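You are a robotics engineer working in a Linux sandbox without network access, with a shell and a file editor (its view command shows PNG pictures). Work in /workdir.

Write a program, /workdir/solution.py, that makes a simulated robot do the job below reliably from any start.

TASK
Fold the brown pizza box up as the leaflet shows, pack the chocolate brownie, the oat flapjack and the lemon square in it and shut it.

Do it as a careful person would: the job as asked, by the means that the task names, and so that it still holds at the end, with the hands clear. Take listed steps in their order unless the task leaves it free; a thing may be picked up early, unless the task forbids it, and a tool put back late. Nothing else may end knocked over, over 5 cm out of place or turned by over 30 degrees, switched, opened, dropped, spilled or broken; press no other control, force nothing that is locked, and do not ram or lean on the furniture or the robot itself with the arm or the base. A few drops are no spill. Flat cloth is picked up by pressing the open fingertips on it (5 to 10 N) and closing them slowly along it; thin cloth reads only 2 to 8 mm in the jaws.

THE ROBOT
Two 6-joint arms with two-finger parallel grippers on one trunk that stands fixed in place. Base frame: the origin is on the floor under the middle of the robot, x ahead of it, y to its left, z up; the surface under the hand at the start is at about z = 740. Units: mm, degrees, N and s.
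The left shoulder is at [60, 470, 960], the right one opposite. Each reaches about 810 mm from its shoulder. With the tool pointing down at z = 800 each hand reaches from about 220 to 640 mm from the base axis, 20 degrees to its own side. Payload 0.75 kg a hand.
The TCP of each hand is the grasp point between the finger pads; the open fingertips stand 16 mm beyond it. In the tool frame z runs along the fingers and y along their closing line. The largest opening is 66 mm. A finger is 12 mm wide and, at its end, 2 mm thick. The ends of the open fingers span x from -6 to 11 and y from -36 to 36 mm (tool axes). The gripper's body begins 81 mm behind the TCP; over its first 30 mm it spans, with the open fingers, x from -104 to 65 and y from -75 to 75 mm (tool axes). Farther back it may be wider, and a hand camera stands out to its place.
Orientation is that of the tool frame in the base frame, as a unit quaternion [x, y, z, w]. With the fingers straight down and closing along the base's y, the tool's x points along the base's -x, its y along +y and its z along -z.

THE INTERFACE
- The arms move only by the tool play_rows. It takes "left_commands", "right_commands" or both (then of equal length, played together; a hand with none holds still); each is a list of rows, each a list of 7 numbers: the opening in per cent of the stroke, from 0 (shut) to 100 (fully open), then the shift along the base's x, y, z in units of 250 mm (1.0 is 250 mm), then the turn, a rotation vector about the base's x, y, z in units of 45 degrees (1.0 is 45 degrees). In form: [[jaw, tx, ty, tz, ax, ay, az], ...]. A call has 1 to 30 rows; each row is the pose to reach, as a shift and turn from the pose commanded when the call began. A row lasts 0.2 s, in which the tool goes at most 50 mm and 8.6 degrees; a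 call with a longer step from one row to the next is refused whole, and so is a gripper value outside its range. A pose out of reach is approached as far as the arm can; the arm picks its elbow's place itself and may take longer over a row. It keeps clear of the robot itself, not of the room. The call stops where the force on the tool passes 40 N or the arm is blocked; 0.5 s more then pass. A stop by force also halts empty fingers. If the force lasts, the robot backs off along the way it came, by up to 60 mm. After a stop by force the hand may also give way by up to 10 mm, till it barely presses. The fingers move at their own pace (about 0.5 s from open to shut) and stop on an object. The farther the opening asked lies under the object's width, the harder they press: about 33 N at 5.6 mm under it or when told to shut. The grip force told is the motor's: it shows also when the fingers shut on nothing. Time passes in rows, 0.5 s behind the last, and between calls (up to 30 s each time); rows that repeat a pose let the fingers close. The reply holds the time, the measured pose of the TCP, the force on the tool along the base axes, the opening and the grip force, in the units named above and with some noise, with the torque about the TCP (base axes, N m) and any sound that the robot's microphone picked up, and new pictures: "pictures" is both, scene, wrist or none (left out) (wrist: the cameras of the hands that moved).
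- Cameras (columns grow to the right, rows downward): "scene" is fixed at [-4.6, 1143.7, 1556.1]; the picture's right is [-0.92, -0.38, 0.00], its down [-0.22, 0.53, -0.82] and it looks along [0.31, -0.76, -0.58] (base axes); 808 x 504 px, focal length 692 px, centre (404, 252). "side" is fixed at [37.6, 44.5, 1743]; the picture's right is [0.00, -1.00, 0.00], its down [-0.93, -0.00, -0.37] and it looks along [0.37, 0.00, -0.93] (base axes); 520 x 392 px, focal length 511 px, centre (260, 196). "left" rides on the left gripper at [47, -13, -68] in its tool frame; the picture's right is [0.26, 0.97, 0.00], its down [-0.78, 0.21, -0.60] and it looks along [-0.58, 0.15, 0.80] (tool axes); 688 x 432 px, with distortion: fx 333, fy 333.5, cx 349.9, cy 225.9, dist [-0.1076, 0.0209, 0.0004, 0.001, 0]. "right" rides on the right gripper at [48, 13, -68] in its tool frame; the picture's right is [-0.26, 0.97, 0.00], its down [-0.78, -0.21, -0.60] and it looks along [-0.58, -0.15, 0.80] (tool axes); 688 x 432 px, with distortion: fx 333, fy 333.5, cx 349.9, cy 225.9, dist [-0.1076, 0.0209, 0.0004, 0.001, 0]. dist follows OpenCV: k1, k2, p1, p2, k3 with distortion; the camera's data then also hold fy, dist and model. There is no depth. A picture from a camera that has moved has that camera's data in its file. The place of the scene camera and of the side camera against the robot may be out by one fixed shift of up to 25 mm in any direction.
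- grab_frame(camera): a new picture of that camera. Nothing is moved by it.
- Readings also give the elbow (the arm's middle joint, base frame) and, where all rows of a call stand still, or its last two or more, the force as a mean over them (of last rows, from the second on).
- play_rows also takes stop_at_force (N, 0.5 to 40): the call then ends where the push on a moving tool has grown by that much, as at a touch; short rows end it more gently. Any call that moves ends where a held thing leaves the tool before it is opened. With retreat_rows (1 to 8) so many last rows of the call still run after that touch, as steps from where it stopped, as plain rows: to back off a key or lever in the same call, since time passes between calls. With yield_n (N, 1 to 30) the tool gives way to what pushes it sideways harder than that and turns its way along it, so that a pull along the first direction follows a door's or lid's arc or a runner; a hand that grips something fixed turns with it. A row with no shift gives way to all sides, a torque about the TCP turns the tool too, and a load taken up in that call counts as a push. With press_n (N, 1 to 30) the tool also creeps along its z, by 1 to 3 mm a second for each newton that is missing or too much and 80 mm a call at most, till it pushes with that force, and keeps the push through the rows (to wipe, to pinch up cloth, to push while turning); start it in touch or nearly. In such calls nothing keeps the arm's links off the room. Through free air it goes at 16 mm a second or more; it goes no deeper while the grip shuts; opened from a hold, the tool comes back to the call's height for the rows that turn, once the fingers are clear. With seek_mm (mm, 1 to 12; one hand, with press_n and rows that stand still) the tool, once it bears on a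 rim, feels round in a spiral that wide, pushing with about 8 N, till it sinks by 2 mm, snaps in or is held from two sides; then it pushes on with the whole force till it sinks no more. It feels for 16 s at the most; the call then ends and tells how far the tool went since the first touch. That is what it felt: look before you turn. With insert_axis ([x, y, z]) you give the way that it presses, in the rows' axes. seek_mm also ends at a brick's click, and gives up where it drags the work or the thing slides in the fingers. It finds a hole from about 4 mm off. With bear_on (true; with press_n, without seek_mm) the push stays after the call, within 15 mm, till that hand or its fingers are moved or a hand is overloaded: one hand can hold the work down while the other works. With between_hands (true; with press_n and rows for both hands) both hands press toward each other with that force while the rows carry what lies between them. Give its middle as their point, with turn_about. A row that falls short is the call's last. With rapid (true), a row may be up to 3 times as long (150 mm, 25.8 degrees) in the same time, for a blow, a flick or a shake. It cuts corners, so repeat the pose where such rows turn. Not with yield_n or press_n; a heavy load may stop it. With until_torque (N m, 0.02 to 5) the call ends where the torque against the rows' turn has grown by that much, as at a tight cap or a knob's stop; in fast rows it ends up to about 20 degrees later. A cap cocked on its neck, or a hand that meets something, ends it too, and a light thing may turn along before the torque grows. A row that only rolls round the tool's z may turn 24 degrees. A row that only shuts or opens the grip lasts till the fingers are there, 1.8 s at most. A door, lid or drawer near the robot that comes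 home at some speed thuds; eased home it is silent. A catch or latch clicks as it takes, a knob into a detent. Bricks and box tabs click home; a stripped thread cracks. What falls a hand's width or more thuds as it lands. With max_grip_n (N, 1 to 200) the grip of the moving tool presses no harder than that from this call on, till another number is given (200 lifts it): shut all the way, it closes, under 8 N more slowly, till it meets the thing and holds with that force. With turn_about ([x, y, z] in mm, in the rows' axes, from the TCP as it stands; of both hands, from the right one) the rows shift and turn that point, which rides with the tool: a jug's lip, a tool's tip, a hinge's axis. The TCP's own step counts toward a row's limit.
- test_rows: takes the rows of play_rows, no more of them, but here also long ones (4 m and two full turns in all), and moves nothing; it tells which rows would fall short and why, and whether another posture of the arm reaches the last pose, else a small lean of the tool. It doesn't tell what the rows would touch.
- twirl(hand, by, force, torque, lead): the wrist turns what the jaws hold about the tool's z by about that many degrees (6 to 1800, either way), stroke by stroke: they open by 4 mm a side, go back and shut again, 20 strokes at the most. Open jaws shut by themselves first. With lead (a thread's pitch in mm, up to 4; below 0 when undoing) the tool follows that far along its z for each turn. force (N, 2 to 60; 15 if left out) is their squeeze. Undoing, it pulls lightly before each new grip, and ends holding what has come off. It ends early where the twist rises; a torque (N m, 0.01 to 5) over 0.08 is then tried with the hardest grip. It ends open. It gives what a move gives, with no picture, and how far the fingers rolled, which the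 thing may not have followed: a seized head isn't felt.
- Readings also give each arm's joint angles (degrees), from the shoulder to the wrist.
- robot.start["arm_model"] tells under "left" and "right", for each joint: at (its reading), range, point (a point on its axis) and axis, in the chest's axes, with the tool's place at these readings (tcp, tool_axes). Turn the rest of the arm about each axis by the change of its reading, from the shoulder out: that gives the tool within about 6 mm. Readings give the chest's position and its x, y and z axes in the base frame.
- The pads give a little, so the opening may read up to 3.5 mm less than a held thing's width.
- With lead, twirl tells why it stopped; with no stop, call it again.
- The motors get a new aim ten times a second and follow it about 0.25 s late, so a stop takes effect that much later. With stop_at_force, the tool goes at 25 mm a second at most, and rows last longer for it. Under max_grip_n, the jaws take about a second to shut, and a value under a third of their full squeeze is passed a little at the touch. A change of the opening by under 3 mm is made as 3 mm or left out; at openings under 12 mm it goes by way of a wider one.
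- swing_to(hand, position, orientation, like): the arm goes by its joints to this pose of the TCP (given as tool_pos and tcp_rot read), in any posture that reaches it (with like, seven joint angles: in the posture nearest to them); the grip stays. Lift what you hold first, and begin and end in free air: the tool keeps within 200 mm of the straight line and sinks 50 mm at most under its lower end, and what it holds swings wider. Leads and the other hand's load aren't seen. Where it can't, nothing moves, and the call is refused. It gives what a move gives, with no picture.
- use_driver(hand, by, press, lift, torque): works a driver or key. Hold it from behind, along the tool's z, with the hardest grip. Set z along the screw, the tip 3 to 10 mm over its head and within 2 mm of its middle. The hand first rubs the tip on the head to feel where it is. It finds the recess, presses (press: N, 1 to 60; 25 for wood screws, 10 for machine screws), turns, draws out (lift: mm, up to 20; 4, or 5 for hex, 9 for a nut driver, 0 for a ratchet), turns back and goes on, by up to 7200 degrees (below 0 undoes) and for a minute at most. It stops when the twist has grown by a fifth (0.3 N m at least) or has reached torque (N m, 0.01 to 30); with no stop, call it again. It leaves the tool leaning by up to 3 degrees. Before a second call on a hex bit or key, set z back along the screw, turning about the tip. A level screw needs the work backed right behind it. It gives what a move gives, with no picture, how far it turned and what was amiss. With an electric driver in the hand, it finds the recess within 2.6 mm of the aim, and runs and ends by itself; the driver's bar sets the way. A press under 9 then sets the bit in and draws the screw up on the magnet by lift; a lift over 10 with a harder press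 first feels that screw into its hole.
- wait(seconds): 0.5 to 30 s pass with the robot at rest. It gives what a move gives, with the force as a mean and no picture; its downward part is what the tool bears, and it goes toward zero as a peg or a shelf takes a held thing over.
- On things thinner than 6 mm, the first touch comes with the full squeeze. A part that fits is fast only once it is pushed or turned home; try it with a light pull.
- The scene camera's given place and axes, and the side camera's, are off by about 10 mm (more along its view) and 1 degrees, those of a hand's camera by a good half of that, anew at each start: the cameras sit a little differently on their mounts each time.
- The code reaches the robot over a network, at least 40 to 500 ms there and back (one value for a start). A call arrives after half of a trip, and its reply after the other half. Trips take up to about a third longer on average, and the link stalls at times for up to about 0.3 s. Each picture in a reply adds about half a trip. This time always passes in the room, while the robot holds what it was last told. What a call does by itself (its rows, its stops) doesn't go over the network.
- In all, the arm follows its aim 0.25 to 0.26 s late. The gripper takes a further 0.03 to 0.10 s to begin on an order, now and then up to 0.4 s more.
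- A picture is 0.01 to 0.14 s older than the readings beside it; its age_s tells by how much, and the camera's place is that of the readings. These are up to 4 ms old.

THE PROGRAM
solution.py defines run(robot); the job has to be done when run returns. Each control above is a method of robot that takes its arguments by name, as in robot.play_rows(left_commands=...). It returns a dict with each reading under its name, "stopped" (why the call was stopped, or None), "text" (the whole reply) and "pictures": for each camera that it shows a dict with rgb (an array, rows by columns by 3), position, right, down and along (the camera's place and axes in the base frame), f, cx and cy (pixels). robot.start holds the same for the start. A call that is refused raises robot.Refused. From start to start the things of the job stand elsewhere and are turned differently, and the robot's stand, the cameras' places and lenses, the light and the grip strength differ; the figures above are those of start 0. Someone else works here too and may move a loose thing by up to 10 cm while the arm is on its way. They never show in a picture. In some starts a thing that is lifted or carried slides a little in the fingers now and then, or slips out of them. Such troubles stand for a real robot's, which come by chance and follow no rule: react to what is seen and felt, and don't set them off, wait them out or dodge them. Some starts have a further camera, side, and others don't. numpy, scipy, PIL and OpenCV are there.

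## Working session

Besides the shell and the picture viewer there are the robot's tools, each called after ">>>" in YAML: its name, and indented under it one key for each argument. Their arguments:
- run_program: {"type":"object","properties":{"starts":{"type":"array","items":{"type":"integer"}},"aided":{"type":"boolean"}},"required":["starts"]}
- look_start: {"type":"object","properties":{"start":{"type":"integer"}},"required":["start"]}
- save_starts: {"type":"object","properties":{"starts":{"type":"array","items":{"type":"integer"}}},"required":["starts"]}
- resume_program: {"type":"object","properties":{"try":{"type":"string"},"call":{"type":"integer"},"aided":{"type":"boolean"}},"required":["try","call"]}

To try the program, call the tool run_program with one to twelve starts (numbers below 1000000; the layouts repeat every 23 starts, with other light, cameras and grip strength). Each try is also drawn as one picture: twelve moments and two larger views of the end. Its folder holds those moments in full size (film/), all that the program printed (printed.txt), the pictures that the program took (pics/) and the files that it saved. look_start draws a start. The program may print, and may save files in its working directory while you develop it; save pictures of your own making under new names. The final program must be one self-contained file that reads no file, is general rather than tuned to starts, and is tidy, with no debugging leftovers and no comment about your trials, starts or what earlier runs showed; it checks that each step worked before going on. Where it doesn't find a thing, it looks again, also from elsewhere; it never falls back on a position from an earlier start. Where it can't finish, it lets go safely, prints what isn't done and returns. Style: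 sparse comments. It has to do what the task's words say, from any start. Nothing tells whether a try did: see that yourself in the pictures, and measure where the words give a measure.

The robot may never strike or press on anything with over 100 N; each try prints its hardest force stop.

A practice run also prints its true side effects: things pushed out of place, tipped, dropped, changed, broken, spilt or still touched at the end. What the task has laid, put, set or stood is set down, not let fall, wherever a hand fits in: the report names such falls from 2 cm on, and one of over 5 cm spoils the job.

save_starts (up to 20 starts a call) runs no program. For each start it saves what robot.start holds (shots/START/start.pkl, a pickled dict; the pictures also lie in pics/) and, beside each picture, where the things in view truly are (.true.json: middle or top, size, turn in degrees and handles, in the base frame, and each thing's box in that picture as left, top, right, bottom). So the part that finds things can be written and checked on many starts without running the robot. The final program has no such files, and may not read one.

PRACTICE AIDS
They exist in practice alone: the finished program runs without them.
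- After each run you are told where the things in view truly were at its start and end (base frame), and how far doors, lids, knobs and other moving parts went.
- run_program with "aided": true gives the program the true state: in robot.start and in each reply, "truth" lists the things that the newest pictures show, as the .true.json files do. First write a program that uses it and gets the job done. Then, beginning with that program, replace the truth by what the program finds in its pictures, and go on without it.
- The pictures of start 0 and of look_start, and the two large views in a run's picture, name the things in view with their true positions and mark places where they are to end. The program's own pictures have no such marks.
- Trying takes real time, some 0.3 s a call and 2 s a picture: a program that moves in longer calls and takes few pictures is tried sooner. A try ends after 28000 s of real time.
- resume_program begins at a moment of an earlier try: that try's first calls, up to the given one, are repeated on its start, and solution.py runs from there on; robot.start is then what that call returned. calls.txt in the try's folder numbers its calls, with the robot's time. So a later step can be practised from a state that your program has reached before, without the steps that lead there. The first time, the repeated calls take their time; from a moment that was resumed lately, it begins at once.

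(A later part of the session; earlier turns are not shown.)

```bash
cd /workdir; cat src/act.py
```

```text
TIP = vec(3.5, 0, 16)


def tip(jaw, side, back=0.0):
    return vec(3.5, side * (jaw / 2 + back), 16)


def cos(a):
    return np.cos(np.radians(a))


def sin(a):
    return np.sin(np.radians(a))


def either(arm, Q, *points):
    """Of the two ways round, the one that leaves the joints more room with the fingertips at these points."""
    return max((Q, Q @ turn(Z, 180)), key=lambda R: arm.ease([(p - R @ TIP, R) for p in points]))


def hold(arm, p, R, press=18, jaw=0):
    arm.go(p + 70 * Z - 20 * R[:, 2], R, point=TIP, jaw=jaw)
    arm.move((p + 10 * Z, None), point=TIP, speed=20)
    arm.move((p, None), (p, None, -press * Z), point=TIP, speed=5)


def unhold(arm, height=110):
    p = arm.at(TIP)
    arm.move((p, None), (p + 15 * Z, None), point=TIP, speed=5)
    arm.move((p + height * Z, None), point=TIP)


def sink(arm, p, point):
    """Presses harder and harder till this point of the tool is down at p."""
    for press in range(0, 15, 2):
        arm.move((p, None, -press * Z), point=point, speed=3, rest=1)
        if arm.at(point)[2] < p[2] + 1:
            break


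class Crease:
    """A hand at work on a panel whose parent lies flat: the inner fingertip stands on the parent, the outer one moves the panel."""

    def __init__(self, arm, box, name):
        self.arm, self.box, self.name, self.panel = arm, box, name, PANELS[name]
        self.length = max((PANELS[list(PANELS)[i]].corners - self.panel.hinge).dot(self.panel.out).max() for i in carried(name)[:2])
        ranked = []
        for self.along in (10, 30, -10) if 'wing' in name else (0, 20, -20):
            for self.lean in (0, -8, 8):
                for self.side in (1, -1):
                    room = self.ease()
                    ranked.append((min(room, 24) - abs(self.lean) / 2 - 50 * (room < 0), room, self.along, self.lean, self.side))
            if max(ranked)[0] >= 20:
                break
        _, self.room, self.along, self.lean, self.side = max(ranked)

    def ease(self):
        poses = [(self.spot(d) - self.tilt(a) @ self.heel(w), self.tilt(a)) for d, a, w in ((12, -3, 66), (12, 20, 60), (12, 31, 40), (0, 44, 3), (42, 38, 22))]
        return self.arm.ease(poses)

    def suits(self, box):
        self.box = box
        return self.ease() > 0

    @property
    def inward(self):
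        return -self.box.R @ self.panel.out

    def spot(self, d):
        out = self.panel.out
        return self.box(*(self.panel.hinge + self.along * abs(np.cross(out, Z)) - out * (d + 2) + CARD / 2 * Z))

    def tilt(self, a):
        return turn(np.cross(Z, self.inward), a) @ turn(self.inward, self.lean) @ frame(-Z, self.side * self.inward)

    def heel(self, jaw):
        """The inner fingertip's lowest corner."""
        return tip(jaw, self.side, 2) - 5.6 * np.sign(round(self.tilt(0)[2, 0], 2)) * X

    def foot(self):
        return vec(*self.arm.at(self.heel(self.arm.width()))[:2], TABLE + CARD)

    def firm(self):
        """Friction in the joints takes from a press when the arm draws in, and adds to it when it reaches out."""
        return 17 - 3 * np.tanh(4 * self.inward @ unit(self.spot(0) - self.arm.points[1]))

    def hover(self):
        self.arm.go(self.spot(12) + 115 * Z, self.tilt(0), point=self.heel(66), jaw=66)

    def touch(self, p):
        """Presses the inner fingertip down on p; returns what has to be added to a press for it to come true."""
        self.arm.move((p, None), (p, None, -12 * Z), point=self.heel(66), speed=5)
        return 0.8 * np.clip(20 - self.arm.force()[2], -8, 6)

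    def land(self, d):
        """Sets the inner fingertip on the card, d from the crease, and the outer one on the table; returns tilt and added press."""
        arm, heel, p, a = self.arm, self.heel(66), self.spot(d), -CARD / 1.15
        arm.move((p + 10 * Z, self.tilt(a)), point=heel, speed=18, jaw=66)
        extra = self.touch(p)
        gap = arm.at(heel)[2] - arm.at(heel * (1, -1, 1))[2] - CARD
        if abs(gap) > 0.25:
            a += np.clip(gap, -3, 3) / 1.2
            arm.move((p, self.tilt(a)), point=heel, push=-(12 + extra) * Z)
        return a, extra

    def rock(self, p, path, **options):
        """With the inner fingertip staying on p, goes through (tilt, jaw, press)."""
        return self.arm.move(*[(p - self.tilt(a) @ self.heel(w), self.tilt(a), -f * Z, w) for a, w, f in path], **options)

    def roll(self, tilts, press, creep=0):
        """Rocks over the inner fingertip while the jaws keep their grip; creep is how far that fingertip slides meanwhile."""
        p, w = self.foot(), self.arm.width()
        self.arm.move(*[(p - creep * a / 40 * self.inward - self.tilt(a) @ self.heel(w - 5 * (a / 40) ** 2), self.tilt(a)) for a in tilts], push=-press * Z)

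    def stroke(self, angle, grip, rate, most):
        """Pinches the panel's edge and takes it up some way; tells whether it is 'upright' in the jaws, was 'raised' or has 'slipped'."""
        arm = self.arm
        a, extra = self.land(min(18, 60.5 - self.length * cos(angle)))
        press = extra + (self.firm() if angle < 12 else 14)
        if angle < 4:
            arm.move((arm.aim()[0] + 4 * self.inward, None), push=-(12 + extra) * Z, jaw=0, max_grip_n=8, rest=2)
            a, press = a + 1.2, press + 3
            self.roll([a], 12 + extra)
            arm.move((arm.aim()[0], None), push=-press * Z)
        else:
            arm.move((arm.aim()[0] + 4 * self.inward, None), push=-press * Z, jaw=0, max_grip_n=10.5, rest=2)
        arm.grip(0, rows=4 if angle > 26 else 1, max_grip_n=grip)
        if arm.width() < 30 and angle > 10:
            return 'upright'
        if arm.width() > 30:
            self.roll(np.arange(a + rate, most, rate), press, 5 * (angle > 16))
            a = most - 2
        w, p = arm.width(), self.foot()
        self.rock(p, [(a * (1 - t), w + (66 - w) * t, press * min(0.5, 1 - t)) for t in (0.2, 0.4, 0.6, 0.8, 1)], jaw=w)
        arm.move((p + 10 * Z, None), (p + 55 * Z, None), (self.spot(12) + 115 * Z, None), point=self.heel(66), speed=20)
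        return 'raised' if w > 30 else 'slipped'

    def bend(self, tilt):
        """Clamps the upright panel and lays it over."""
        arm, p = self.arm, self.foot()
        arm.move((p, self.tilt(0)), point=self.heel(3), push=-7 * Z, max_grip_n=200, rest=1)
        arm.move((p, self.tilt(tilt)), point=self.heel(3), rate=4, push=-7 * Z)
        arm.move((p, self.tilt(0)), point=self.heel(3), rate=5, push=-4 * Z)
        arm.move((p - 12 * self.inward + 6 * Z, None, ORIGIN, 50), point=TIP, speed=12)
        self.leave()

    def sweep(self, jaw, dwell, d=42):
        """With the inner fingertip standing d from the crease, the outer one takes the raised panel over toward it."""
        arm, p = self.arm, self.spot(d)
        arm.move((self.spot(12) + 45 * Z, self.tilt(4)), (self.spot(12) + 10 * Z, None), point=self.heel(66), speed=18, jaw=66, max_grip_n=200)
        arm.move((p + 10 * Z, None), point=self.heel(66), speed=15)
        press = self.firm() + self.touch(p)
        path = [(t, min(66, d * cos(t) + self.length * cos(a - t) + 2), press) for a in (68, 76, 84, 92) for t in [a - 55]]
        path += [(38, w, press) for w in np.linspace(path[-1][1], 22, 12)]
        path += [(38 - 10 * t, 22 + (jaw - 22) * t, press) for t in (0.25, 0.5, 0.75, 1) if jaw < 22]
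        self.rock(p, path, rest=1)
        arm.rig.wait(dwell)
        self.rock(p, [(38, w, f) for w, f in zip(np.linspace(22, 66, 8), np.linspace(press, 4, 8))] + [(10, 66, 0)])
        self.leave()

    def leave(self):
        self.arm.move((self.arm.aim()[0] + 108 * Z, self.tilt(0)), speed=20)


def withdraw(arm):
    """Takes the hand up out of whatever it was at."""
    p, R = arm.pose()
    if p[2] < TABLE + 200:
        jaw = max(arm.jaw, arm.width() + 12) if arm.width() > 1.5 else arm.jaw
        for lift in (ORIGIN, 20 * (Z - R[:, 2]), 20 * (Z - R[:, 2]) + max(0, TABLE + 160 - p[2]) * Z):
            with suppress(Trouble):
                arm.move((p + lift, R), speed=12, jaw=min(jaw, 66), rest=1)
    arm.park()


def ear_pose(box, name, angle, side, wall=92):
    sx, sy = np.sign(PANELS[name].hinge[:2])
    R = frame(-Z, box.bent({PANELS[name].parent: 90, name: angle}).frames()[name][0] @ Z * side)
    p = box.bent({PANELS[name].parent: wall, name: angle}).on(name, vec(sx * 119, sy * 124, CARD / 2))
    return vec(*p[:2], TABLE + 30) - R @ TIP, R


def ear_way(arm, box, name):
    """The room that the joints have in folding an ear, and the way round that gives it."""
    return max((arm.ease([ear_pose(box, name, angle, side) for angle in (0, 50, 100, 156)]), side) for side in (1, -1))


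def fold_ear(arm, box, name, dwell):
    """Twists an ear in with the jaws; a push would bend the side wall instead."""
    start, side = box.angle[name], ear_way(arm, box, name)[1]
    p, R = ear_pose(box, name, start, side, box.angle[PANELS[name].parent])
    arm.go(p + 60 * Z, R, jaw=36)
    arm.move((p, R), speed=15)
    arm.move((*ear_pose(box, name, start, side), ORIGIN, 0), speed=4, max_grip_n=200, rest=2)
    arm.move(*[ear_pose(box, name, angle, side) for angle in np.linspace(start, 156, 24)[1:]], rest=1)
    arm.rig.wait(dwell)
    p, R = ear_pose(box, name, 90, side, 86)
    arm.move(*[ear_pose(box, name, angle, side) for angle in np.linspace(150, 96, 9)], (p, R), (p, R, ORIGIN, 26), (p, R), (p + 60 * Z, R), speed=15)


def pinch_way(arm, box, x):
    p = box(x, -85, 17)
    R = either(arm, box.R @ frame(-Z, Y), p, p + 75 * Z)
    return arm.ease([(p + h * Z - R @ TIP, R) for h in (-14, 75)]), p, R


def pinch_wall(arm, box, x, grip):
    """Squeezes the doubled front wall and strokes it downward, which draws the tabs into their slots."""
    _, p, R = pinch_way(arm, box, x)
    arm.go(p + 75 * Z, R, point=TIP, jaw=34)
    arm.move((p, None), point=TIP, speed=12)
    arm.grip(0, rows=5, max_grip_n=grip)
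    arm.move((p - 4 * Z, None, -16 * Z), point=TIP, speed=2, rest=1)
    arm.move((p - 14 * Z, None, -18 * Z), point=TIP, speed=2, rest=2)
    arm.move((p - 10 * Z, None, -4 * Z), (p - 10 * Z, None, ORIGIN, 34), (p + 75 * Z, None), point=TIP, speed=15)


def front_pose(box, u, z, lean, jaw=0, push=0, press=0, side=0):
    """The hand at the front wall, with its lower fingertip u inside the wall's crease."""
    R = box.R @ turn(X, lean) @ turn(Y, -side) @ frame(-Z, Y)
    return box(0, u - 89, z) - R @ tip(jaw, -1), R, box.R @ vec(0, push, -press), jaw


def wedge_lean(z):
    """With the fingertips low, the hand stands steeper so that its body clears the cakes."""
    return np.interp(z, (4, 28), (39, 48))


def under_front(box, angle, force=0.0, reach=40):
    """The fingertips under the inner wall, reach mm from the wall top's crease, with the front wall at this angle."""
    shape = box.bent({'front': angle})
    _, y, z = box.local(shape.on('inner', vec(0, -137 - reach, 0)))
    _, push, lift = force * box.R.T @ shape.frames()['inner'][0] @ Z
    return front_pose(box, y + 89, max(z, 4), wedge_lean(z), 0, push, -lift)


def raising(box):
    """Poses that wedge the fingertips under the inner wall's lifted edge and push the front wall upright."""
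    _, y, z = box.local(box.bent({'front': 0}).on('inner', vec(0, -190.8, 0)))
    way = [front_pose(box, y + 89 + u, h, wedge_lean(h), 0, push) for u, h, push in ((-30, 60, 0), (-12, 4, 0), (0.55 * z, 4, 1))]
    return way + [under_front(box, angle, 3, max(40, 46 - angle / 5)) for angle in range(4, 101, 8)]


def top_pose(box, side, front, lean, back=0.0):
    """The fingertips on both faces of the wall top, at its crease with the front wall."""
    R = box.R @ turn(X, lean) @ frame(-Z, side * Y)
    return box.bent({'front': front}).on('front', vec(0, -136.5, CARD / 2)) - R @ (TIP + back * Z), R


def top_way(arm, box):
    return max((arm.ease([top_pose(box, side, 55, lean, back) for lean, back in ((14, 80), (14, 0), (-15, 0), (-43, 0))]), side) for side in (1, -1))


def fold_top(arm, box, dwell):
    """Creases the wall top; the jaws cover the crease next to it, which would give way first."""
    start, side = box.angle['front'], top_way(arm, box)[1]
    arm.go(*top_pose(box, side, start, 14, 80), jaw=36)
    arm.move(top_pose(box, side, start, 14), speed=15)
    arm.move((*top_pose(box, side, start, 14), ORIGIN, 0), speed=4, max_grip_n=200, rest=3)
    arm.move(*[(*top_pose(box, side, start + (38 - start) * t, 14 - 57 * t), -7 * min(1, 2 * t) * Z) for t in np.linspace(0, 1, 14)], rest=1)
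    arm.rig.wait(dwell)
    arm.move(*[top_pose(box, side, 46, lean) for lean in np.linspace(-38, -6, 6)])
    arm.move((*top_pose(box, side, 46, -6), ORIGIN, 36), rest=2)
    arm.move(top_pose(box, side, 46, -6, 80), speed=15)


# The lower finger bears the front wall while the upper one takes the inner wall over: share of the sideways lean, u, z, lean, jaw, push, press.
ROLL = [(0, -66, 28, 45, 44, 0, 0), (0, -36, 24, 45, 44, 1, 0), (0, -23, 33, 45, 44, 3, -1), (0, -14, 37, 45, 44, 3, -1), (0, -10, 38, 45, 44, 2, 0),
        (0, -10, 38, 30, 43, 1, 3), (0.4, -10, 38, 16, 40, 0, 6), (0.8, -9, 36, 5, 37, 0, 8), (1, -5, 28, 0, 31, 0, 6), (1, -2.5, 21, -1, 20, 0, 4),
        (1, -2, 19, -1, 14, 0, 2), (1, -5, 10, -1, 23, 0, 0), (1, 3.5, 9, -1, 0, 0, 0), (1, 3.5, 5, -1, 0, 0, 14), (1, -12, 8, -1, 32, 0, 0)]


def rolling(box, side):
    return [front_pose(box, *row, side=side * share) for share, *row in ROLL]


def wing_pose(box, angle, along, side, rise=0.0):
    """The hand on the left wing, with the back wall and the lid in line at this angle."""
    R, t = box.bent({'back': angle, 'lid': 0}).frames()['lid']
    Q = R @ turn(Y, 7) @ turn(X, -47) @ frame(-Z, side * X)
    return R @ vec(-78.5, along, 14) + t + rise * Z - Q @ TIP, Q


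def wing_way(arm, box):
    return max((min(arm.ease([wing_pose(box, angle, along, side) for angle in (0, 25, 50, 76)]), 10), along, side) for along in (245, 205) for side in (1, -1))


def lift_lid(arm, box):
    """Creases the back wall by the lid's wing; a push from below would bend the lid's own crease."""
    way, start = wing_way(arm, box)[1:], box.angle['back']
    arm.go(*wing_pose(box, start, *way, 70), jaw=28)
    arm.move(wing_pose(box, start, *way), speed=15)
    arm.grip(0, rows=4, max_grip_n=15)
    arm.move(*[wing_pose(box, angle, *way) for angle in np.linspace(start, 76, 16)], rest=1)
    arm.rig.wait(20)
    arm.move(*[wing_pose(box, angle, *way) for angle in np.linspace(76, 30, 10)])
    arm.grip(28, rows=3)
    p, R = arm.aim()
    arm.move((p - 60 * R[:, 2], R), speed=15)


def lid_pose(box, angle, side, gap=0.0):
    """Where shut fingers stand to bear the lid from behind at this angle from the table."""
    lean = np.interp(angle, (100, 180), (42, 15))
    R = box.R @ turn(X, -lean) @ frame(-Z, side * X)
    shape, up, away = box.bent({'back': min(angle, 90), 'lid': max(angle - 90, 0)}), -R[:, 2], box.R @ vec(0, cos(lean), -sin(lean))
    if angle < 90 - lean:
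        p = shape.on('lid', vec(0, 306.5, 0)) - 25 * up + (6 + gap) * away
    else:
        p = shape.on('lid', vec(0, np.interp(angle, (48, 80, 100, 150), (281.5, 215, 215, 298)), -gap - 6 * abs(sin(angle + lean))))
    return p - R @ TIP, R


def lid_way(arm, box):
    return max((arm.ease([lid_pose(box, angle, side) for angle in (40, 60, 90, 120, 152)]), side) for side in (1, -1))


def push_lid(arm, box, end):
    """Gets behind the lid and takes it up to this angle from the table; returns the way round that the hand is."""
    side, start = lid_way(arm, box)[1], box.angle['back'] + min(box.angle['lid'], 5)
    p, R = lid_pose(box, start, side, 25)
    arm.go(p - 50 * R[:, 2] + 90 * Z, R, jaw=0)
    arm.move((p - 50 * R[:, 2], R), (p, R), speed=20, max_grip_n=200)
    arm.move(*[lid_pose(box, angle, side) for angle in np.arange(start, start + 12, 1.5)], speed=6)
    arm.move(*[lid_pose(box, angle, side) for angle in np.linspace(start + 12, end, int(end - start) // 4)], rest=1)
    return side


def flap_spot(box, lid, flap, gap=0.0):
    return box.bent({'back': 90, 'lid': lid, 'flap': flap}).on('flap', vec(0, 334, -gap))


def tucking(box, lean=44):
    return box.R @ turn(X, lean) @ frame(-Z, Y)


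def backstop(box):
    return box(0, 93.5, 1), box.R @ turn(X, -17) @ frame(-Z, Y)
```

```bash
cd /workdir; sed -n 1,300p src/job.py
```

```text
class Job(Rig):
    def __init__(self, robot):
        super().__init__(robot)
        self.box = self.table = None
        self.unsure, self.cakes, self.gains = {}, {}, {}

    def fixed_views(self):
        pictures = {name: self.robot.grab_frame(camera=name)['pictures'][name] for name in self.robot.start['pictures'] if name not in ('left', 'right')}
        if not self.box:
            self.gains = {name: balance([View(picture, *camera_pose(picture))]) for name, picture in pictures.items()}
        return [View(picture, *camera_pose(picture), self.gains[name]) for name, picture in pictures.items()]

    def survey(self):
        """Finds the blank, and learns from its outline where the arms truly are."""
        for arm in self.arms:
            arm.sync()
        for arm in self.arms:
            arm.park()
        for _ in range(3):
            fixed = self.fixed_views()
            box, shots = search(Box(430, 190, 0), fixed, 260, 90), {}
            for arm in self.arms:
                shots[arm] = []
                for i, (toward, aside, roll) in enumerate(GLANCES):
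                    target = box(0, (-110, 40, 230)[i % 3] if arm is self.left else -90, 0)
                    if arm is self.right:
                        toward, roll = toward + 10, 0.6 * roll
                    if arm.gaze(target, arm.facing(target, toward, aside, roll), (250, 300)[i % 2]):
                        shots[arm].append(arm.snap())
                arm.park()
            if self.settle(box, shots):
                self.table = Table(self.box, [arm.view(shot) for arm in shots for shot in shots[arm]])
                return
        raise Trouble('the blank is not seen well enough')

    def settle(self, box, shots):
        for arm in shots:
            arm.error, arm.gains = np.zeros(15), np.ones(3)
            arm.gains = balance([arm.view(shot) for shot in shots[arm]])
        for rough in (True, False, True, False):
            sights = {arm: [(shot[0], *seen) for shot in shots[arm] for seen in [sight(box, arm.view(shot), rough)] if seen] for arm in shots}
            if not any(sights.values()):
                break
            box, agreed = calibrate(box, sights)
            if not rough and agreed > 0.8 and all(len(sights[arm]) >= max(6, 0.7 * len(shots[arm])) for arm in shots):
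                self.box = box
                return True
        return False

    def update(self, views, guess=None):
        """Brings the box up to date if these views show it; True once they also show the creases that were last worked on."""
        box = recognise(guess or self.box, views, self.unsure)
        if box:
            shown, found = tally(box, views)
            clear = [name for name in self.unsure for some in [carried(name)]
                     if found[some].sum() > max(7, 0.6 * shown[some].sum()) or name == 'flap' and box.closure > 170]
            self.box = box.bent({name: self.box.angle[name] for name in self.unsure if name not in clear})
            if len(clear) == len(self.unsure):
                self.unsure = {}
                return True
        return None if box is None else False

    def peek(self, arm):
        """Looks at the box from where the hand is, and from farther off if that doesn't do."""
        view = arm.view()
        if not self.update([view]):
            p, R = arm.aim()
            self.look(arm, view)
            arm.go(p, R)

    def look(self, arm, *views):
        """Looks at the box from one side after another till it is made out."""
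        placed = False
        top = np.concatenate(self.box.bent({name: np.mean(span) for name, span in self.unsure.items()}).corners())[:, 2].max()
        for i, (toward, aside, roll) in enumerate(LOOKS):
            spots = [self.box.on(name, PANELS[name].hinge) for name in self.unsure] * 2 + [self.box(0, 30, 0)]
            target = vec(*np.mean(spots, 0)[:2], TABLE)
            if arm.gaze(target, arm.facing(target, toward, aside, roll), max(290, top - TABLE + 125)):
                views = *views[-2:], arm.view()
            if len(views) > 1:
                seen = self.update(views)
                if seen is None:
                    seen = self.update(views, search(self.box, views, 120, 30))
                if seen:
                    return
                placed |= seen is not None
            if i % 3 == 2 and not placed:
                self.box, views = search(self.box, self.fixed_views(), 160, 45), ()
        if not placed:
            raise Trouble('the box is not found')
        self.unsure = {}

    def persist(self, step, *args):
        """Does a step; after a mishap the hands draw back, look again and take it up from what is then seen."""
        for remaining in (2, 1, 0):
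            try:
                return step(*args)
            except (Trouble, self.robot.Refused) as trouble:
                if not remaining:
                    raise
                print(f'{trouble}; trying again')
                self.retire()
                if self.box:
                    self.look(self.left)

    def retire(self):
        for arm in self.arms:
            with suppress(Trouble, self.robot.Refused):
                withdraw(arm)

    def station(self, wish, suits, yaws):
        """The place nearest to the wish that is clear of other things and suits the next step with some room to spare."""
        points, wish = self.box.footprint(), vec(*wish)
        places = [vec(x, y, yaw) for x in range(350, 560, 10) for y in range(-20, 400, 10) for yaw in yaws]
        places.sort(key=lambda place: np.linalg.norm((place - wish) * (1, 1, 4)))
        for (gap, spare), place in product(((15, 6), (8, 4), (0, 2)), places):
            box = self.box.moved(*place)
            if self.table.room(box, points) > gap and suits(box, spare):
                return box
        raise Trouble('there is no room for the box')

    def route(self, goal):
        """Places through which the box gets to the goal clear of other things."""
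        points = self.box.footprint()
        a, b = (vec(box.x, box.y, box.yaw) for box in (self.box, goal))

        def cost(via):
            way = np.r_[np.linspace(a, via, 9)[1:], np.linspace(via, b, 9)[1:]]
            return sum(max(0, 8 - self.table.room(goal.moved(*p), points)) for p in way) + 0.02 * np.abs(via - (a + b) / 2).sum()

        via = min((a + (b - a) * (0.5, 0.5, t) + (x, y, 0) for t in (0.5, 0, 1) for x in range(-60, 61, 20) for y in range(-60, 61, 20)), key=cost)
        return [goal.moved(*via), goal]

    def drag(self, goal):
        """Draws the flat blank along with the fingertips; it can't be turned that way."""
        arm, box = self.left, self.box
        spot = max((vec(x, y, CARD) for y in (60, 140) for x in (0, 45)), key=lambda p: min(box(*p)[0] - self.table.edge, 70) - 0.1 * p[0] - 0.01 * p[1])
        hold(arm, box(*spot), either(arm, box.R @ frame(-Z, Y), box(*spot), goal(*spot)), 12, jaw=66)
        for place in self.route(goal):
            arm.move((place(*spot), None), point=TIP, speed=8, push=4.5 * unit(place(*spot) - arm.aim(TIP)[0]) - 12 * Z)
        unhold(arm)
        self.box = goal
        self.look(arm)

    def slide(self, goal):
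        """Moves the box by one of its side walls."""
        arm, box = self.left, self.box
        side = -1 if box.angle['left side'] > 45 else 1
        way = [box] + self.route(goal)
        spot, outside = vec(84 * side, 0, 14), vec(93 * side, 0, 14)
        Q = max((turn(axis, lean) @ frame(-Z, s * X) for axis, lean in ((X, 0), (X, -10), (X, -20)) for s in (1, -1)),
                key=lambda Q: min(8, arm.ease([(b(*spot) - b.R @ Q @ TIP, b.R @ Q) for b in way])) - Q[2, 2])
        arm.go(box(*outside) + 76 * Z, box.R @ Q, point=TIP, jaw=44)
        arm.move((box(*outside), None), point=TIP, speed=15)
        arm.move((box(*spot), None, ORIGIN, 0), point=TIP, speed=3, max_grip_n=20, rest=2)
        arm.move(*[(b(*spot), b.R @ Q) for b in way[1:]], point=TIP, speed=15, rate=3, rest=1)
        arm.move((goal(*outside), None, ORIGIN, 40), point=TIP, speed=3)
        arm.move((goal(*outside) + 100 * Z, None), point=TIP, speed=20)
        self.box = goal
        self.look(arm)

    def place(self, wish, suits, near=30):
        """Has the box stand where the next step can be done."""
        goal = self.station(wish, suits, (0, -10, 10, -20, 20))
        for _ in range(4):
            box = self.box
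            if np.hypot(box.x - goal.x, box.y - goal.y) < near and abs(box.yaw - goal.yaw) < near / 4 and suits(box, 0):
                return
            self.slide(box.moved(goal.x, goal.y, goal.yaw))
        raise Trouble('the box cannot be moved')

    def foldable(self, box, name, spare, drift=0):
        """Whether the left hand can work on this panel, also after its strokes have shifted the box by drift."""
        shifted = box.moved(*box(*(-drift * PANELS[name].out))[:2], box.yaw)
        for box in (box, shifted)[:2 if drift else 1]:
            if box.x < max(self.table.edge + 70, 372) + spare:
                return False
            crease = Crease(self.left, box, name)
            outer = crease.spot(-crease.length - 12)
            if (crease.room < 3 + spare / 2 or outer[0] < self.table.edge + 8 + spare
                    or crease.spot(-20)[0] < 278 + spare or self.table.room(box, box.local(outer)[None]) < 12 + spare):
                return False
        return True

    def fold(self, name, enough, tilt, jaw=None, wish=None):
        """Raises a panel and creases it till it stays at enough degrees."""
        crease, outcome, tries, late, sweeps = None, None, 0, 0, 0
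        for _ in range(18):
            angle = self.box.angle[name]
            if angle >= enough - 1.5 * max(sweeps - 2, 0):
                return
            movable = max(self.box.angle['left side'], self.box.angle['right side']) > 45
            if movable and not self.foldable(self.box, name, -3):
                self.place(wish, lambda box, spare: self.foldable(box, name, spare, 25))
                crease = None
            if not crease or not crease.suits(self.box):
                crease = Crease(self.left, self.box, name)
                crease.hover()
                self.peek(self.left)
            crease.box = self.box
            if angle > 50 and jaw:
                self.unsure = {name: (50, 110)}
                crease.sweep(max(jaw - 2 * sweeps, 14), 30)
                sweeps += 1
            else:
                if angle < 12 and outcome != 'raised':
                    angle = 0
                grip, rate = CATCHES[tries % len(CATCHES)] if angle < 4 else (10.5 if angle < 16 else 18, 3.5)
                tries, late = tries + (angle < 4), late + (angle >= 22)
                self.unsure = {name: (0, 84)}
                outcome = crease.stroke(angle, grip, rate, 40 if jaw or angle < 10 else 30 if angle < 22 else min(13 + 5 * late, 40))
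                if outcome == 'upright':
                    crease.bend(tilt)
            self.peek(self.left)
        raise Trouble(f'the {name} does not come up')

    def first_side(self):
        """The side wall to begin with; the flat blank is dragged till there is one within reach."""
        for _ in range(4):
            for name in SIDES:
                if self.foldable(self.box, name, 0, 20):
                    return name
            wish = self.box.x - 40, self.box.y + 70, 0
            self.drag(self.station(wish, lambda box, spare: self.foldable(box, SIDES[0], 2 * spare, 20), [self.box.yaw]))
        raise Trouble('the blank cannot be moved')

    def sides(self):
        first = max(SIDES, key=self.box.angle.get)
        if self.box.angle[first] < 15:
            first = self.first_side()
        for name in sorted(SIDES, key=lambda name: name != first):
            wish = 400 if name == SIDES[0] else 430, 235, 0
            if name != first:
                self.place(wish, lambda box, spare: self.foldable(box, name, spare, 25), near=60)
            self.fold(name, 82, 44, 20, wish)
            self.box = self.box.bent({name.replace('side', end + ' ear'): -4 for end in ('front', 'back')})

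    def front_anchor(self, box, x):
        return box(x, -165, CARD), box.R @ turn(X, 35) @ frame(-Z, Y)

    def ears(self):
        def suits(box, spare):
            anchors = [(p - R @ TIP + h * Z, R) for x in (-50, 50) for p, R in [self.front_anchor(box, x)] for h in (0, 70)]
            return (self.at_front(box, spare) and self.right.ease(anchors) > 0
                    and all(ear_way(self.left, box, name)[0] > spare / 2 for name in EARS))

        for attempt in range(4):
            todo = [name for name in EARS if self.box.angle[name] < (78 if 'front' in name else 84)]
            if not todo:
                return
            self.place((400, 225, -5), suits, near=40)
            for x in (50, -50):
                names = [name for name in todo if (name == 'right front ear') == (x < 0)]
                if names:
                    hold(self.right, *self.front_anchor(self.box, x))
                    for name in names:
                        self.unsure[name] = -6, 111
                        fold_ear(self.left, self.box, name, 5 + 8 * attempt)
                        self.box = self.box.bent({name: 88})
                    unhold(self.right, 60)
            withdraw(self.right)
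            self.look(self.left)
        raise Trouble('the ears do not stay in')

    def base_anchor(self, box, y=25):
        return box(0, y, CARD), box.R @ turn(X, -27) @ frame(-Z, Y)

    def anchorable(self, box, spare, front):
        """Whether the left hand can hold the base down here, with the table clear that far in front."""
        p, R = self.base_anchor(box)
        return (box.x > max(self.table.edge + 65, 372) + spare and self.table.room(box, np.array([(0, -front, 0)])) > spare
                and self.left.ease([(p - R @ TIP, R)]) > 0)

    def at_front(self, box, spare):
        """Whether the hands can raise the front wall here."""
        way = raising(box)
        return self.anchorable(box, spare, 205) and self.right.ease(way[:-1:2] + way[-1:]) > 2 + spare / 2

    def front_wall(self):
        for _ in range(4):
            if self.box.angle['front'] > 43:
                return
            if self.box.angle['front'] < 8:
                self.fold('inner', 17, 10, wish=(400, 225, 0))
            self.place((400, 205, 0), self.at_front, near=60)
            box, arm, way = self.box, self.right, raising(self.box)
            hold(self.left, *self.base_anchor(box, -10), 20)
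            self.unsure = {'front': (0, 90)}
            arm.go(*way[0][:2], jaw=0)
            arm.move(way[1], speed=12, max_grip_n=200)
            for k in range(2, len(way), 3):
                arm.move(*way[k:k + 3], speed=5, rest=1)
            self.wait(20)
            arm.move(*[under_front(box, angle) for angle in (85, 70, 55, 40)], front_pose(box, -120, 70, 48), speed=10)
            arm.park()
            unhold(self.left)
            self.look(self.left)
        raise Trouble('the front wall does not come up')
```

```bash
cd /workdir; sed -n 300,560p src/job.py
```

```text
        raise Trouble('the front wall does not come up')

    def wall_top(self):
        for _ in range(3):
            if self.box.angle['top'] > 35:
                return
            self.place((400, 205, 0), lambda box, spare: top_way(self.left, box)[0] > spare / 2, near=150)
            self.unsure = {'front': (20, 80), 'top': (0, 90), 'inner': (0, 60)}
            fold_top(self.left, self.box, 25)
            self.box = self.box.bent({'front': 46, 'top': 50, 'inner': 10})
            self.look(self.left)
        raise Trouble('the wall top does not fold')

    def roll_lean(self, box, spare):
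        """The least sideways lean with which the right hand can roll the front wall."""
        return next((side for side in (0, 10, 20, 30) if self.right.ease(rolling(box, side)[::2]) > spare / 2), None)

    def double_wall(self):
        for _ in range(4):
            if self.box.angle['front'] < 76:
                self.roll()
            if self.box.angle['front'] >= 76 and self.latch():
                return
        raise Trouble('the front wall does not lock')

    def roll(self):
        self.place((400, 130, 10), lambda box, spare: self.anchorable(box, spare, 125) and self.roll_lean(box, spare) is not None, near=60)
        box, arm = self.box, self.right
        hold(self.left, *self.base_anchor(box), 20)
        way, self.unsure = rolling(box, self.roll_lean(box, 0)), {'front': (30, 93), 'top': (36, 99), 'inner': (0, 120)}
        arm.go(*front_pose(box, -100, 80, 45, 44)[:2], jaw=44)
        arm.move(way[0], speed=15, max_grip_n=200)
        for pose in way[1:]:
            arm.move(pose, speed=4, rate=3, rest=1)
            if arm.force()[2] > 20 and arm.at(TIP)[2] > TABLE + 32:
                break
        arm.move((arm.pose()[0] + 70 * Z, None), speed=15)
        arm.park()
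        unhold(self.left)
        self.box = box.bent({'front': 90, 'top': 75, 'inner': 100})
        self.look(self.left)

    def latch(self):
        self.place((400, 150, 0), lambda box, spare: min(pinch_way(self.left, box, x)[0] for x in (46, -46)) > spare / 2, near=150)
        for x, grip in ((0, 14), (0, 200), (46, 20), (-46, 20)):
            pinch_wall(self.left, self.box, x, grip)
            p = self.box(x, -84, 53)
            hold(self.left, p, either(self.left, self.box.R @ frame(-Z, X), p, p + 70 * Z), 24)
            self.wait(3)
            unhold(self.left, 70)
            if self.clicks >= 2:
                break
        self.box, self.unsure = self.box.bent({'front': 90, 'top': 90, 'inner': 90}), {'front': (30, 93)}
        self.look(self.left)
        return self.clicks >= 2 and self.box.angle['front'] > 84

    def lid_edges(self):
        for name in WINGS:
            self.fold(name, 88, 44, 16, (self.box.x, 150, 0))
        self.fold('flap', 40, 6, wish=(self.box.x, 150, 0))

    def top_anchor(self, box):
        p = box(0, -83, 54)
        return p, either(self.right, box.R @ turn(X, 38) @ frame(-Z, X), p, p + 70 * Z)

    def at_lid(self, box, spare):
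        """Whether the hands can raise and shut the lid here."""
        (p, R), (q, S) = self.top_anchor(box), backstop(box)
        tuck = [(flap_spot(box, 62, 104) - tucking(box) @ tip(32, -1), tucking(box)), (box(0, -56, 51) - tucking(box, 18) @ tip(54, 1), tucking(box, 18))]
        return (box.x > max(self.table.edge + 90, 350) + spare and min(self.right.ease([(p - R @ TIP, R)]), self.right.ease(tuck)) > spare / 2
                and min(lid_way(self.left, box)[0], wing_way(self.left, box)[0]) > spare / 2 and self.left.ease([(q - S @ TIP, S)]) > 0)

    def back_wall(self):
        for _ in range(4):
            if self.box.angle['back'] > 34:
                return
            self.place((400, 110, 0), self.at_lid, near=80)
            box, arm = self.box, self.left
            hold(self.right, *self.top_anchor(box))
            self.unsure = {'back': (0, 75), 'lid': (-6, 30)}
            if box.angle['back'] < 16:
                lift_lid(arm, box)
                self.box = box.bent({'back': 25})
            else:
                side = push_lid(arm, box, 100)
                self.wait(25)
                p, R = lid_pose(box, 40, side, 25)
                arm.move(*[lid_pose(box, angle, side) for angle in np.linspace(95, 42, 10)], (p, R), (p - 50 * R[:, 2], R), (p - 50 * R[:, 2] + 100 * Z, R))
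                self.box = box.bent({'back': 41})
            unhold(self.right)
            self.right.park()
            self.look(arm)
        raise Trouble('the back wall does not come up')

    def find(self, *names):
        """Looks for cakes where they last were, then all over the table; a find has to show from a second side too."""
        missing = list(names)
        known = [self.cakes[name].p for name in names if name in self.cakes]
        for attempt, place in enumerate(known * 2 + [*HAUNTS, self.box(0, 0, 0)] * 2):
            arm = self.left if place[1] > min(self.box.y - 90, 0) else self.right
            arm.other().park()
            if not arm.gaze(place, arm.facing(place, 10, 0, (0, 40, -40)[attempt % 3]), 270):
                continue
            view = arm.view()
            for cake in filter(None, [spot(view, name, place, 170, self.box) for name in missing]):
                for aside, roll in ((15, 30), (-15, -30), (0, 70)):
                    seen = arm.gaze(cake.p, arm.facing(cake.p, 5, aside, roll), 230) and spot(arm.view(), cake.name, cake.p, 12, self.box)
                    if seen and np.linalg.norm(seen.p[:2] - cake.p[:2]) < 10:
                        self.cakes[cake.name] = seen
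                        missing.remove(cake.name)
                        break
            if not missing:
                return
        raise Trouble(f'the {missing[0]} is not found')

    def carry(self, cake, goal, grasp, swing):
        """Takes a cake to the goal, unless it turns out to lie elsewhere than planned for."""
        arm, jaw = grasp.arm, min(66, grasp.width + 20)
        arm.other().park()
        p, R = grasp_pose(grasp, cake.p)
        arm.go(p + R @ HOVER, R, jaw=66)
        arm.move((p + R @ HOVER, R), rest=1)
        seen = spot(arm.view(), cake.name, cake.p, 12, self.box)
        twist = seen and (seen.yaw - cake.yaw + 45) % 90 - 45
        if not seen or np.linalg.norm(seen.p[:2] - cake.p[:2]) > 8 or abs(twist) > 8:
            return
        grasp, swing = grasp._replace(heading=grasp.heading + twist), swing - twist
        p, R = grasp_pose(grasp, seen.p)
        arm.move((p - 30 * R[:, 2], R), speed=20, jaw=jaw, rest=1)
        arm.move((p, R), speed=6, rest=1)
        arm.grip(0, rows=14, max_grip_n=GENTLE)
        way, arm.laden = carriage(self.box, grasp, seen.p, goal, swing), True
        try:
            for poses, speed in ((way[:1], 12), (way[1:], 22), ([grasp_pose(grasp, goal + 12 * Z, swing)], 14), ([grasp_pose(grasp, goal, swing)], 4)):
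                if not holds(grasp):
                    raise Trouble(f'the {cake.name} is not in the hand')
                arm.move(*poses, speed=speed, rate=5, rest=1)
        except Trouble:
            if holds(grasp):
                arm.sync()
                arm.move(*way[np.argmin([np.linalg.norm(pose[0] - arm.aim()[0]) for pose in way])::-1], (p, R), speed=8, rate=4, rest=1)
            raise
        finally:
            arm.laden = False
        self.cakes[cake.name] = Cake(cake.name, goal, seen.yaw + swing)
        arm.grip(grasp.width + 12, rows=4)
        p, R = arm.aim()
        arm.move((p + 30 * Z, R), speed=10)
        arm.move((p + 55 * Z - 50 * R[:, 2], R), speed=20)

    def pack(self):
        """Where the right hand can't reach far enough into the box, a cake is set down near by and then moved on."""
        self.find(*CAKES)
        names, far = list(CAKES), 3 * unit(self.box(0, 0, 0) - self.right.points[1])
        for i, name in enumerate(names):
            for attempt in range(7):
                self.place((350, 0, 0), lambda box, spare: box.x > max(self.table.edge + 80, 354) + spare, near=50 if i or attempt else 25)
                self.find(name)
                cake, later = self.cakes[name], [n for n in names[i + 1:] if not self.cakes[n].inside(self.box)]
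                if cake.inside(self.box) and (not later or packing(self.arms, self.box, self.cakes, later)):
                    break
                plan = packing(self.arms, self.box, self.cakes, [name] + later) or packing(self.arms, self.box, self.cakes, [name], far)
                if cake.inside(self.box) and (not plan or np.linalg.norm(plan[0] - cake.p) < 15):
                    break
                if not plan:
                    raise Trouble(f'the {name} is out of reach')
                self.carry(cake, *plan)
                self.right.park()
                self.look(self.left)
            else:
                raise Trouble(f'the {name} does not get into the box')

    def shut(self):
        for _ in range(4):
            if self.box.closure > 174:
                return
            if self.box.closure > 162:
                self.press_lid()
            else:
                self.tuck_lid()
        raise Trouble('the lid does not stay shut')

    def press_lid(self):
        arm, p = self.left, self.box(0, -60, 52)
        self.unsure = dict(AJAR)
        arm.go(p + 90 * Z, either(arm, self.box.R @ frame(-Z, X), p, p + 90 * Z), point=TIP, jaw=0)
        arm.move((p + 45 * Z, None), point=TIP, speed=15)
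        sink(arm, p, TIP)
        self.wait(30)
        unhold(arm)
        self.box = self.box.bent({'back': 88, 'lid': 90})
        self.look(arm)

    def tuck_lid(self):
        self.place((400, 110, 0), self.at_lid, near=150)
        box, left, right = self.box, self.left, self.right
        hold(right, *self.top_anchor(box))
        self.unsure = dict(AJAR)
        push_lid(left, box, 148)
        p, R = right.pose()
        right.move((p, R), (p - 15 * R[:, 2], R), speed=5)
        right.move((box(0, -135, 95), R), point=TIP)
        low, flap = tip(40, -1), box.angle['flap']
        right.go(flap_spot(box, 58, flap, 45) - 30 * box.R @ Y, tucking(box), point=low, jaw=40)
        right.move((flap_spot(box, 58, flap, 12), None), point=low, speed=15)
        right.move((flap_spot(box, 58, flap), None), (flap_spot(box, 62, flap + 4), None, -2 * Z), point=low, speed=5, rest=1)
        p, R = backstop(box)
        left.move((left.aim(TIP)[0] + 50 * Z, None), point=TIP, speed=15)
        left.go(box(0, 125, 150), either(left, R, p, p + 150 * Z), point=TIP)
        left.move((box(0, 110, 12), None), point=TIP, speed=20)
        left.move((p + 4 * Z, None), (p, None), (p, None, -20 * Z), point=TIP, speed=5, rest=1)
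        force, back = 0.0, box.R @ Y
        for lid, angle in [(62, a) for a in np.linspace(flap + 14, 103, 5)] + [(62, 103)] * 2 + [(lid, 103) for lid in (66, 70, 74, 76, 78)]:
            goal, jaw = flap_spot(box, lid, angle), np.interp(angle, (84, 103), (40, 32))
            right.move((goal, None), point=tip(jaw, -1), push=(force + 4 * (angle - flap) / (103 - flap)) * back - 2 * Z, jaw=jaw, speed=5, rest=1)
            lag = (goal - right.at(tip(jaw, -1))) @ back
            if lag > 8:
                raise Trouble('the flap does not give')
            force = np.clip(force + 0.25 * lag, -2, 9)
        p = right.at(tip(32, 1))
        for lean, jaw in ((30, 32), (22, 40), (18, 54)):
            right.move((p - tucking(box, lean) @ tip(jaw, 1), tucking(box, lean), -2 * Z, jaw), speed=4, rate=3, rest=1)
        p = box(0, -56, 54)
        sink(right, p, tip(54, 1))
        self.wait(25)
        right.move((p, None), (p + 15 * Z, None), point=tip(54, 1), speed=5)
        right.move((p + 110 * Z, None), point=tip(54, 1))
        left.move((left.at(TIP), None), (box(0, 110, 10), None), (box(0, 125, 130), None), point=TIP, speed=12)
        right.park()
        self.box = box.bent({'back': 88, 'lid': 90, 'flap': 90})
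        self.look(left)


AJAR = {'back': (20, 90), 'lid': (0, 96), 'flap': (30, 96)}
SIDES = 'left side', 'right side'
WINGS = 'left wing', 'right wing'
EARS = 'left front ear', 'left back ear', 'right back ear', 'right front ear'
CATCHES = [(14, 4), (14, 6), (10.5, 4), (17, 5)]
HAUNTS = [vec(x, y, TABLE) for x, y in ((480, -170), (420, -280), (420, -60), (580, -100), (580, -270), (520, 60), (400, -420))]
LOOKS = [(5, 0, 20), (15, 0, 70), (5, 0, -40), (20, 20, 20), (15, -20, -70), (-10, 0, 0), (25, 0, -10), (0, 20, 85), (0, -20, 40)]
GLANCES = [(0, 0, 0), (25, 0, 0), (-15, 0, 20), (0, 30, 10), (25, 25, 60), (0, 0, 85), (-15, 20, 80), (25, -10, 85),
           (0, -30, 50), (0, -30, -10), (25, -25, -60), (0, 0, -85), (-15, -20, -80), (25, 10, -85), (0, 30, -50)]


def run(robot):
    job = Job(robot)
    steps = {'finding the blank': job.survey, 'the side walls': job.sides, 'the ears': job.ears, 'the front wall': job.front_wall,
             'the wall top': job.wall_top, 'the inner wall and its tabs': job.double_wall, "the lid's wings and flap": job.lid_edges,
             'the back wall': job.back_wall, 'packing the cakes': job.pack, 'shutting the lid': job.shut}
    for i, step in enumerate(steps.values()):
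        try:
            job.persist(step)
        except (Trouble, robot.Refused) as trouble:
            print(f'Stopped: {trouble}. Not done: {", ".join(list(steps)[i:])}.')
            job.retire()
            return
    print('The box is folded, packed and shut.')
```

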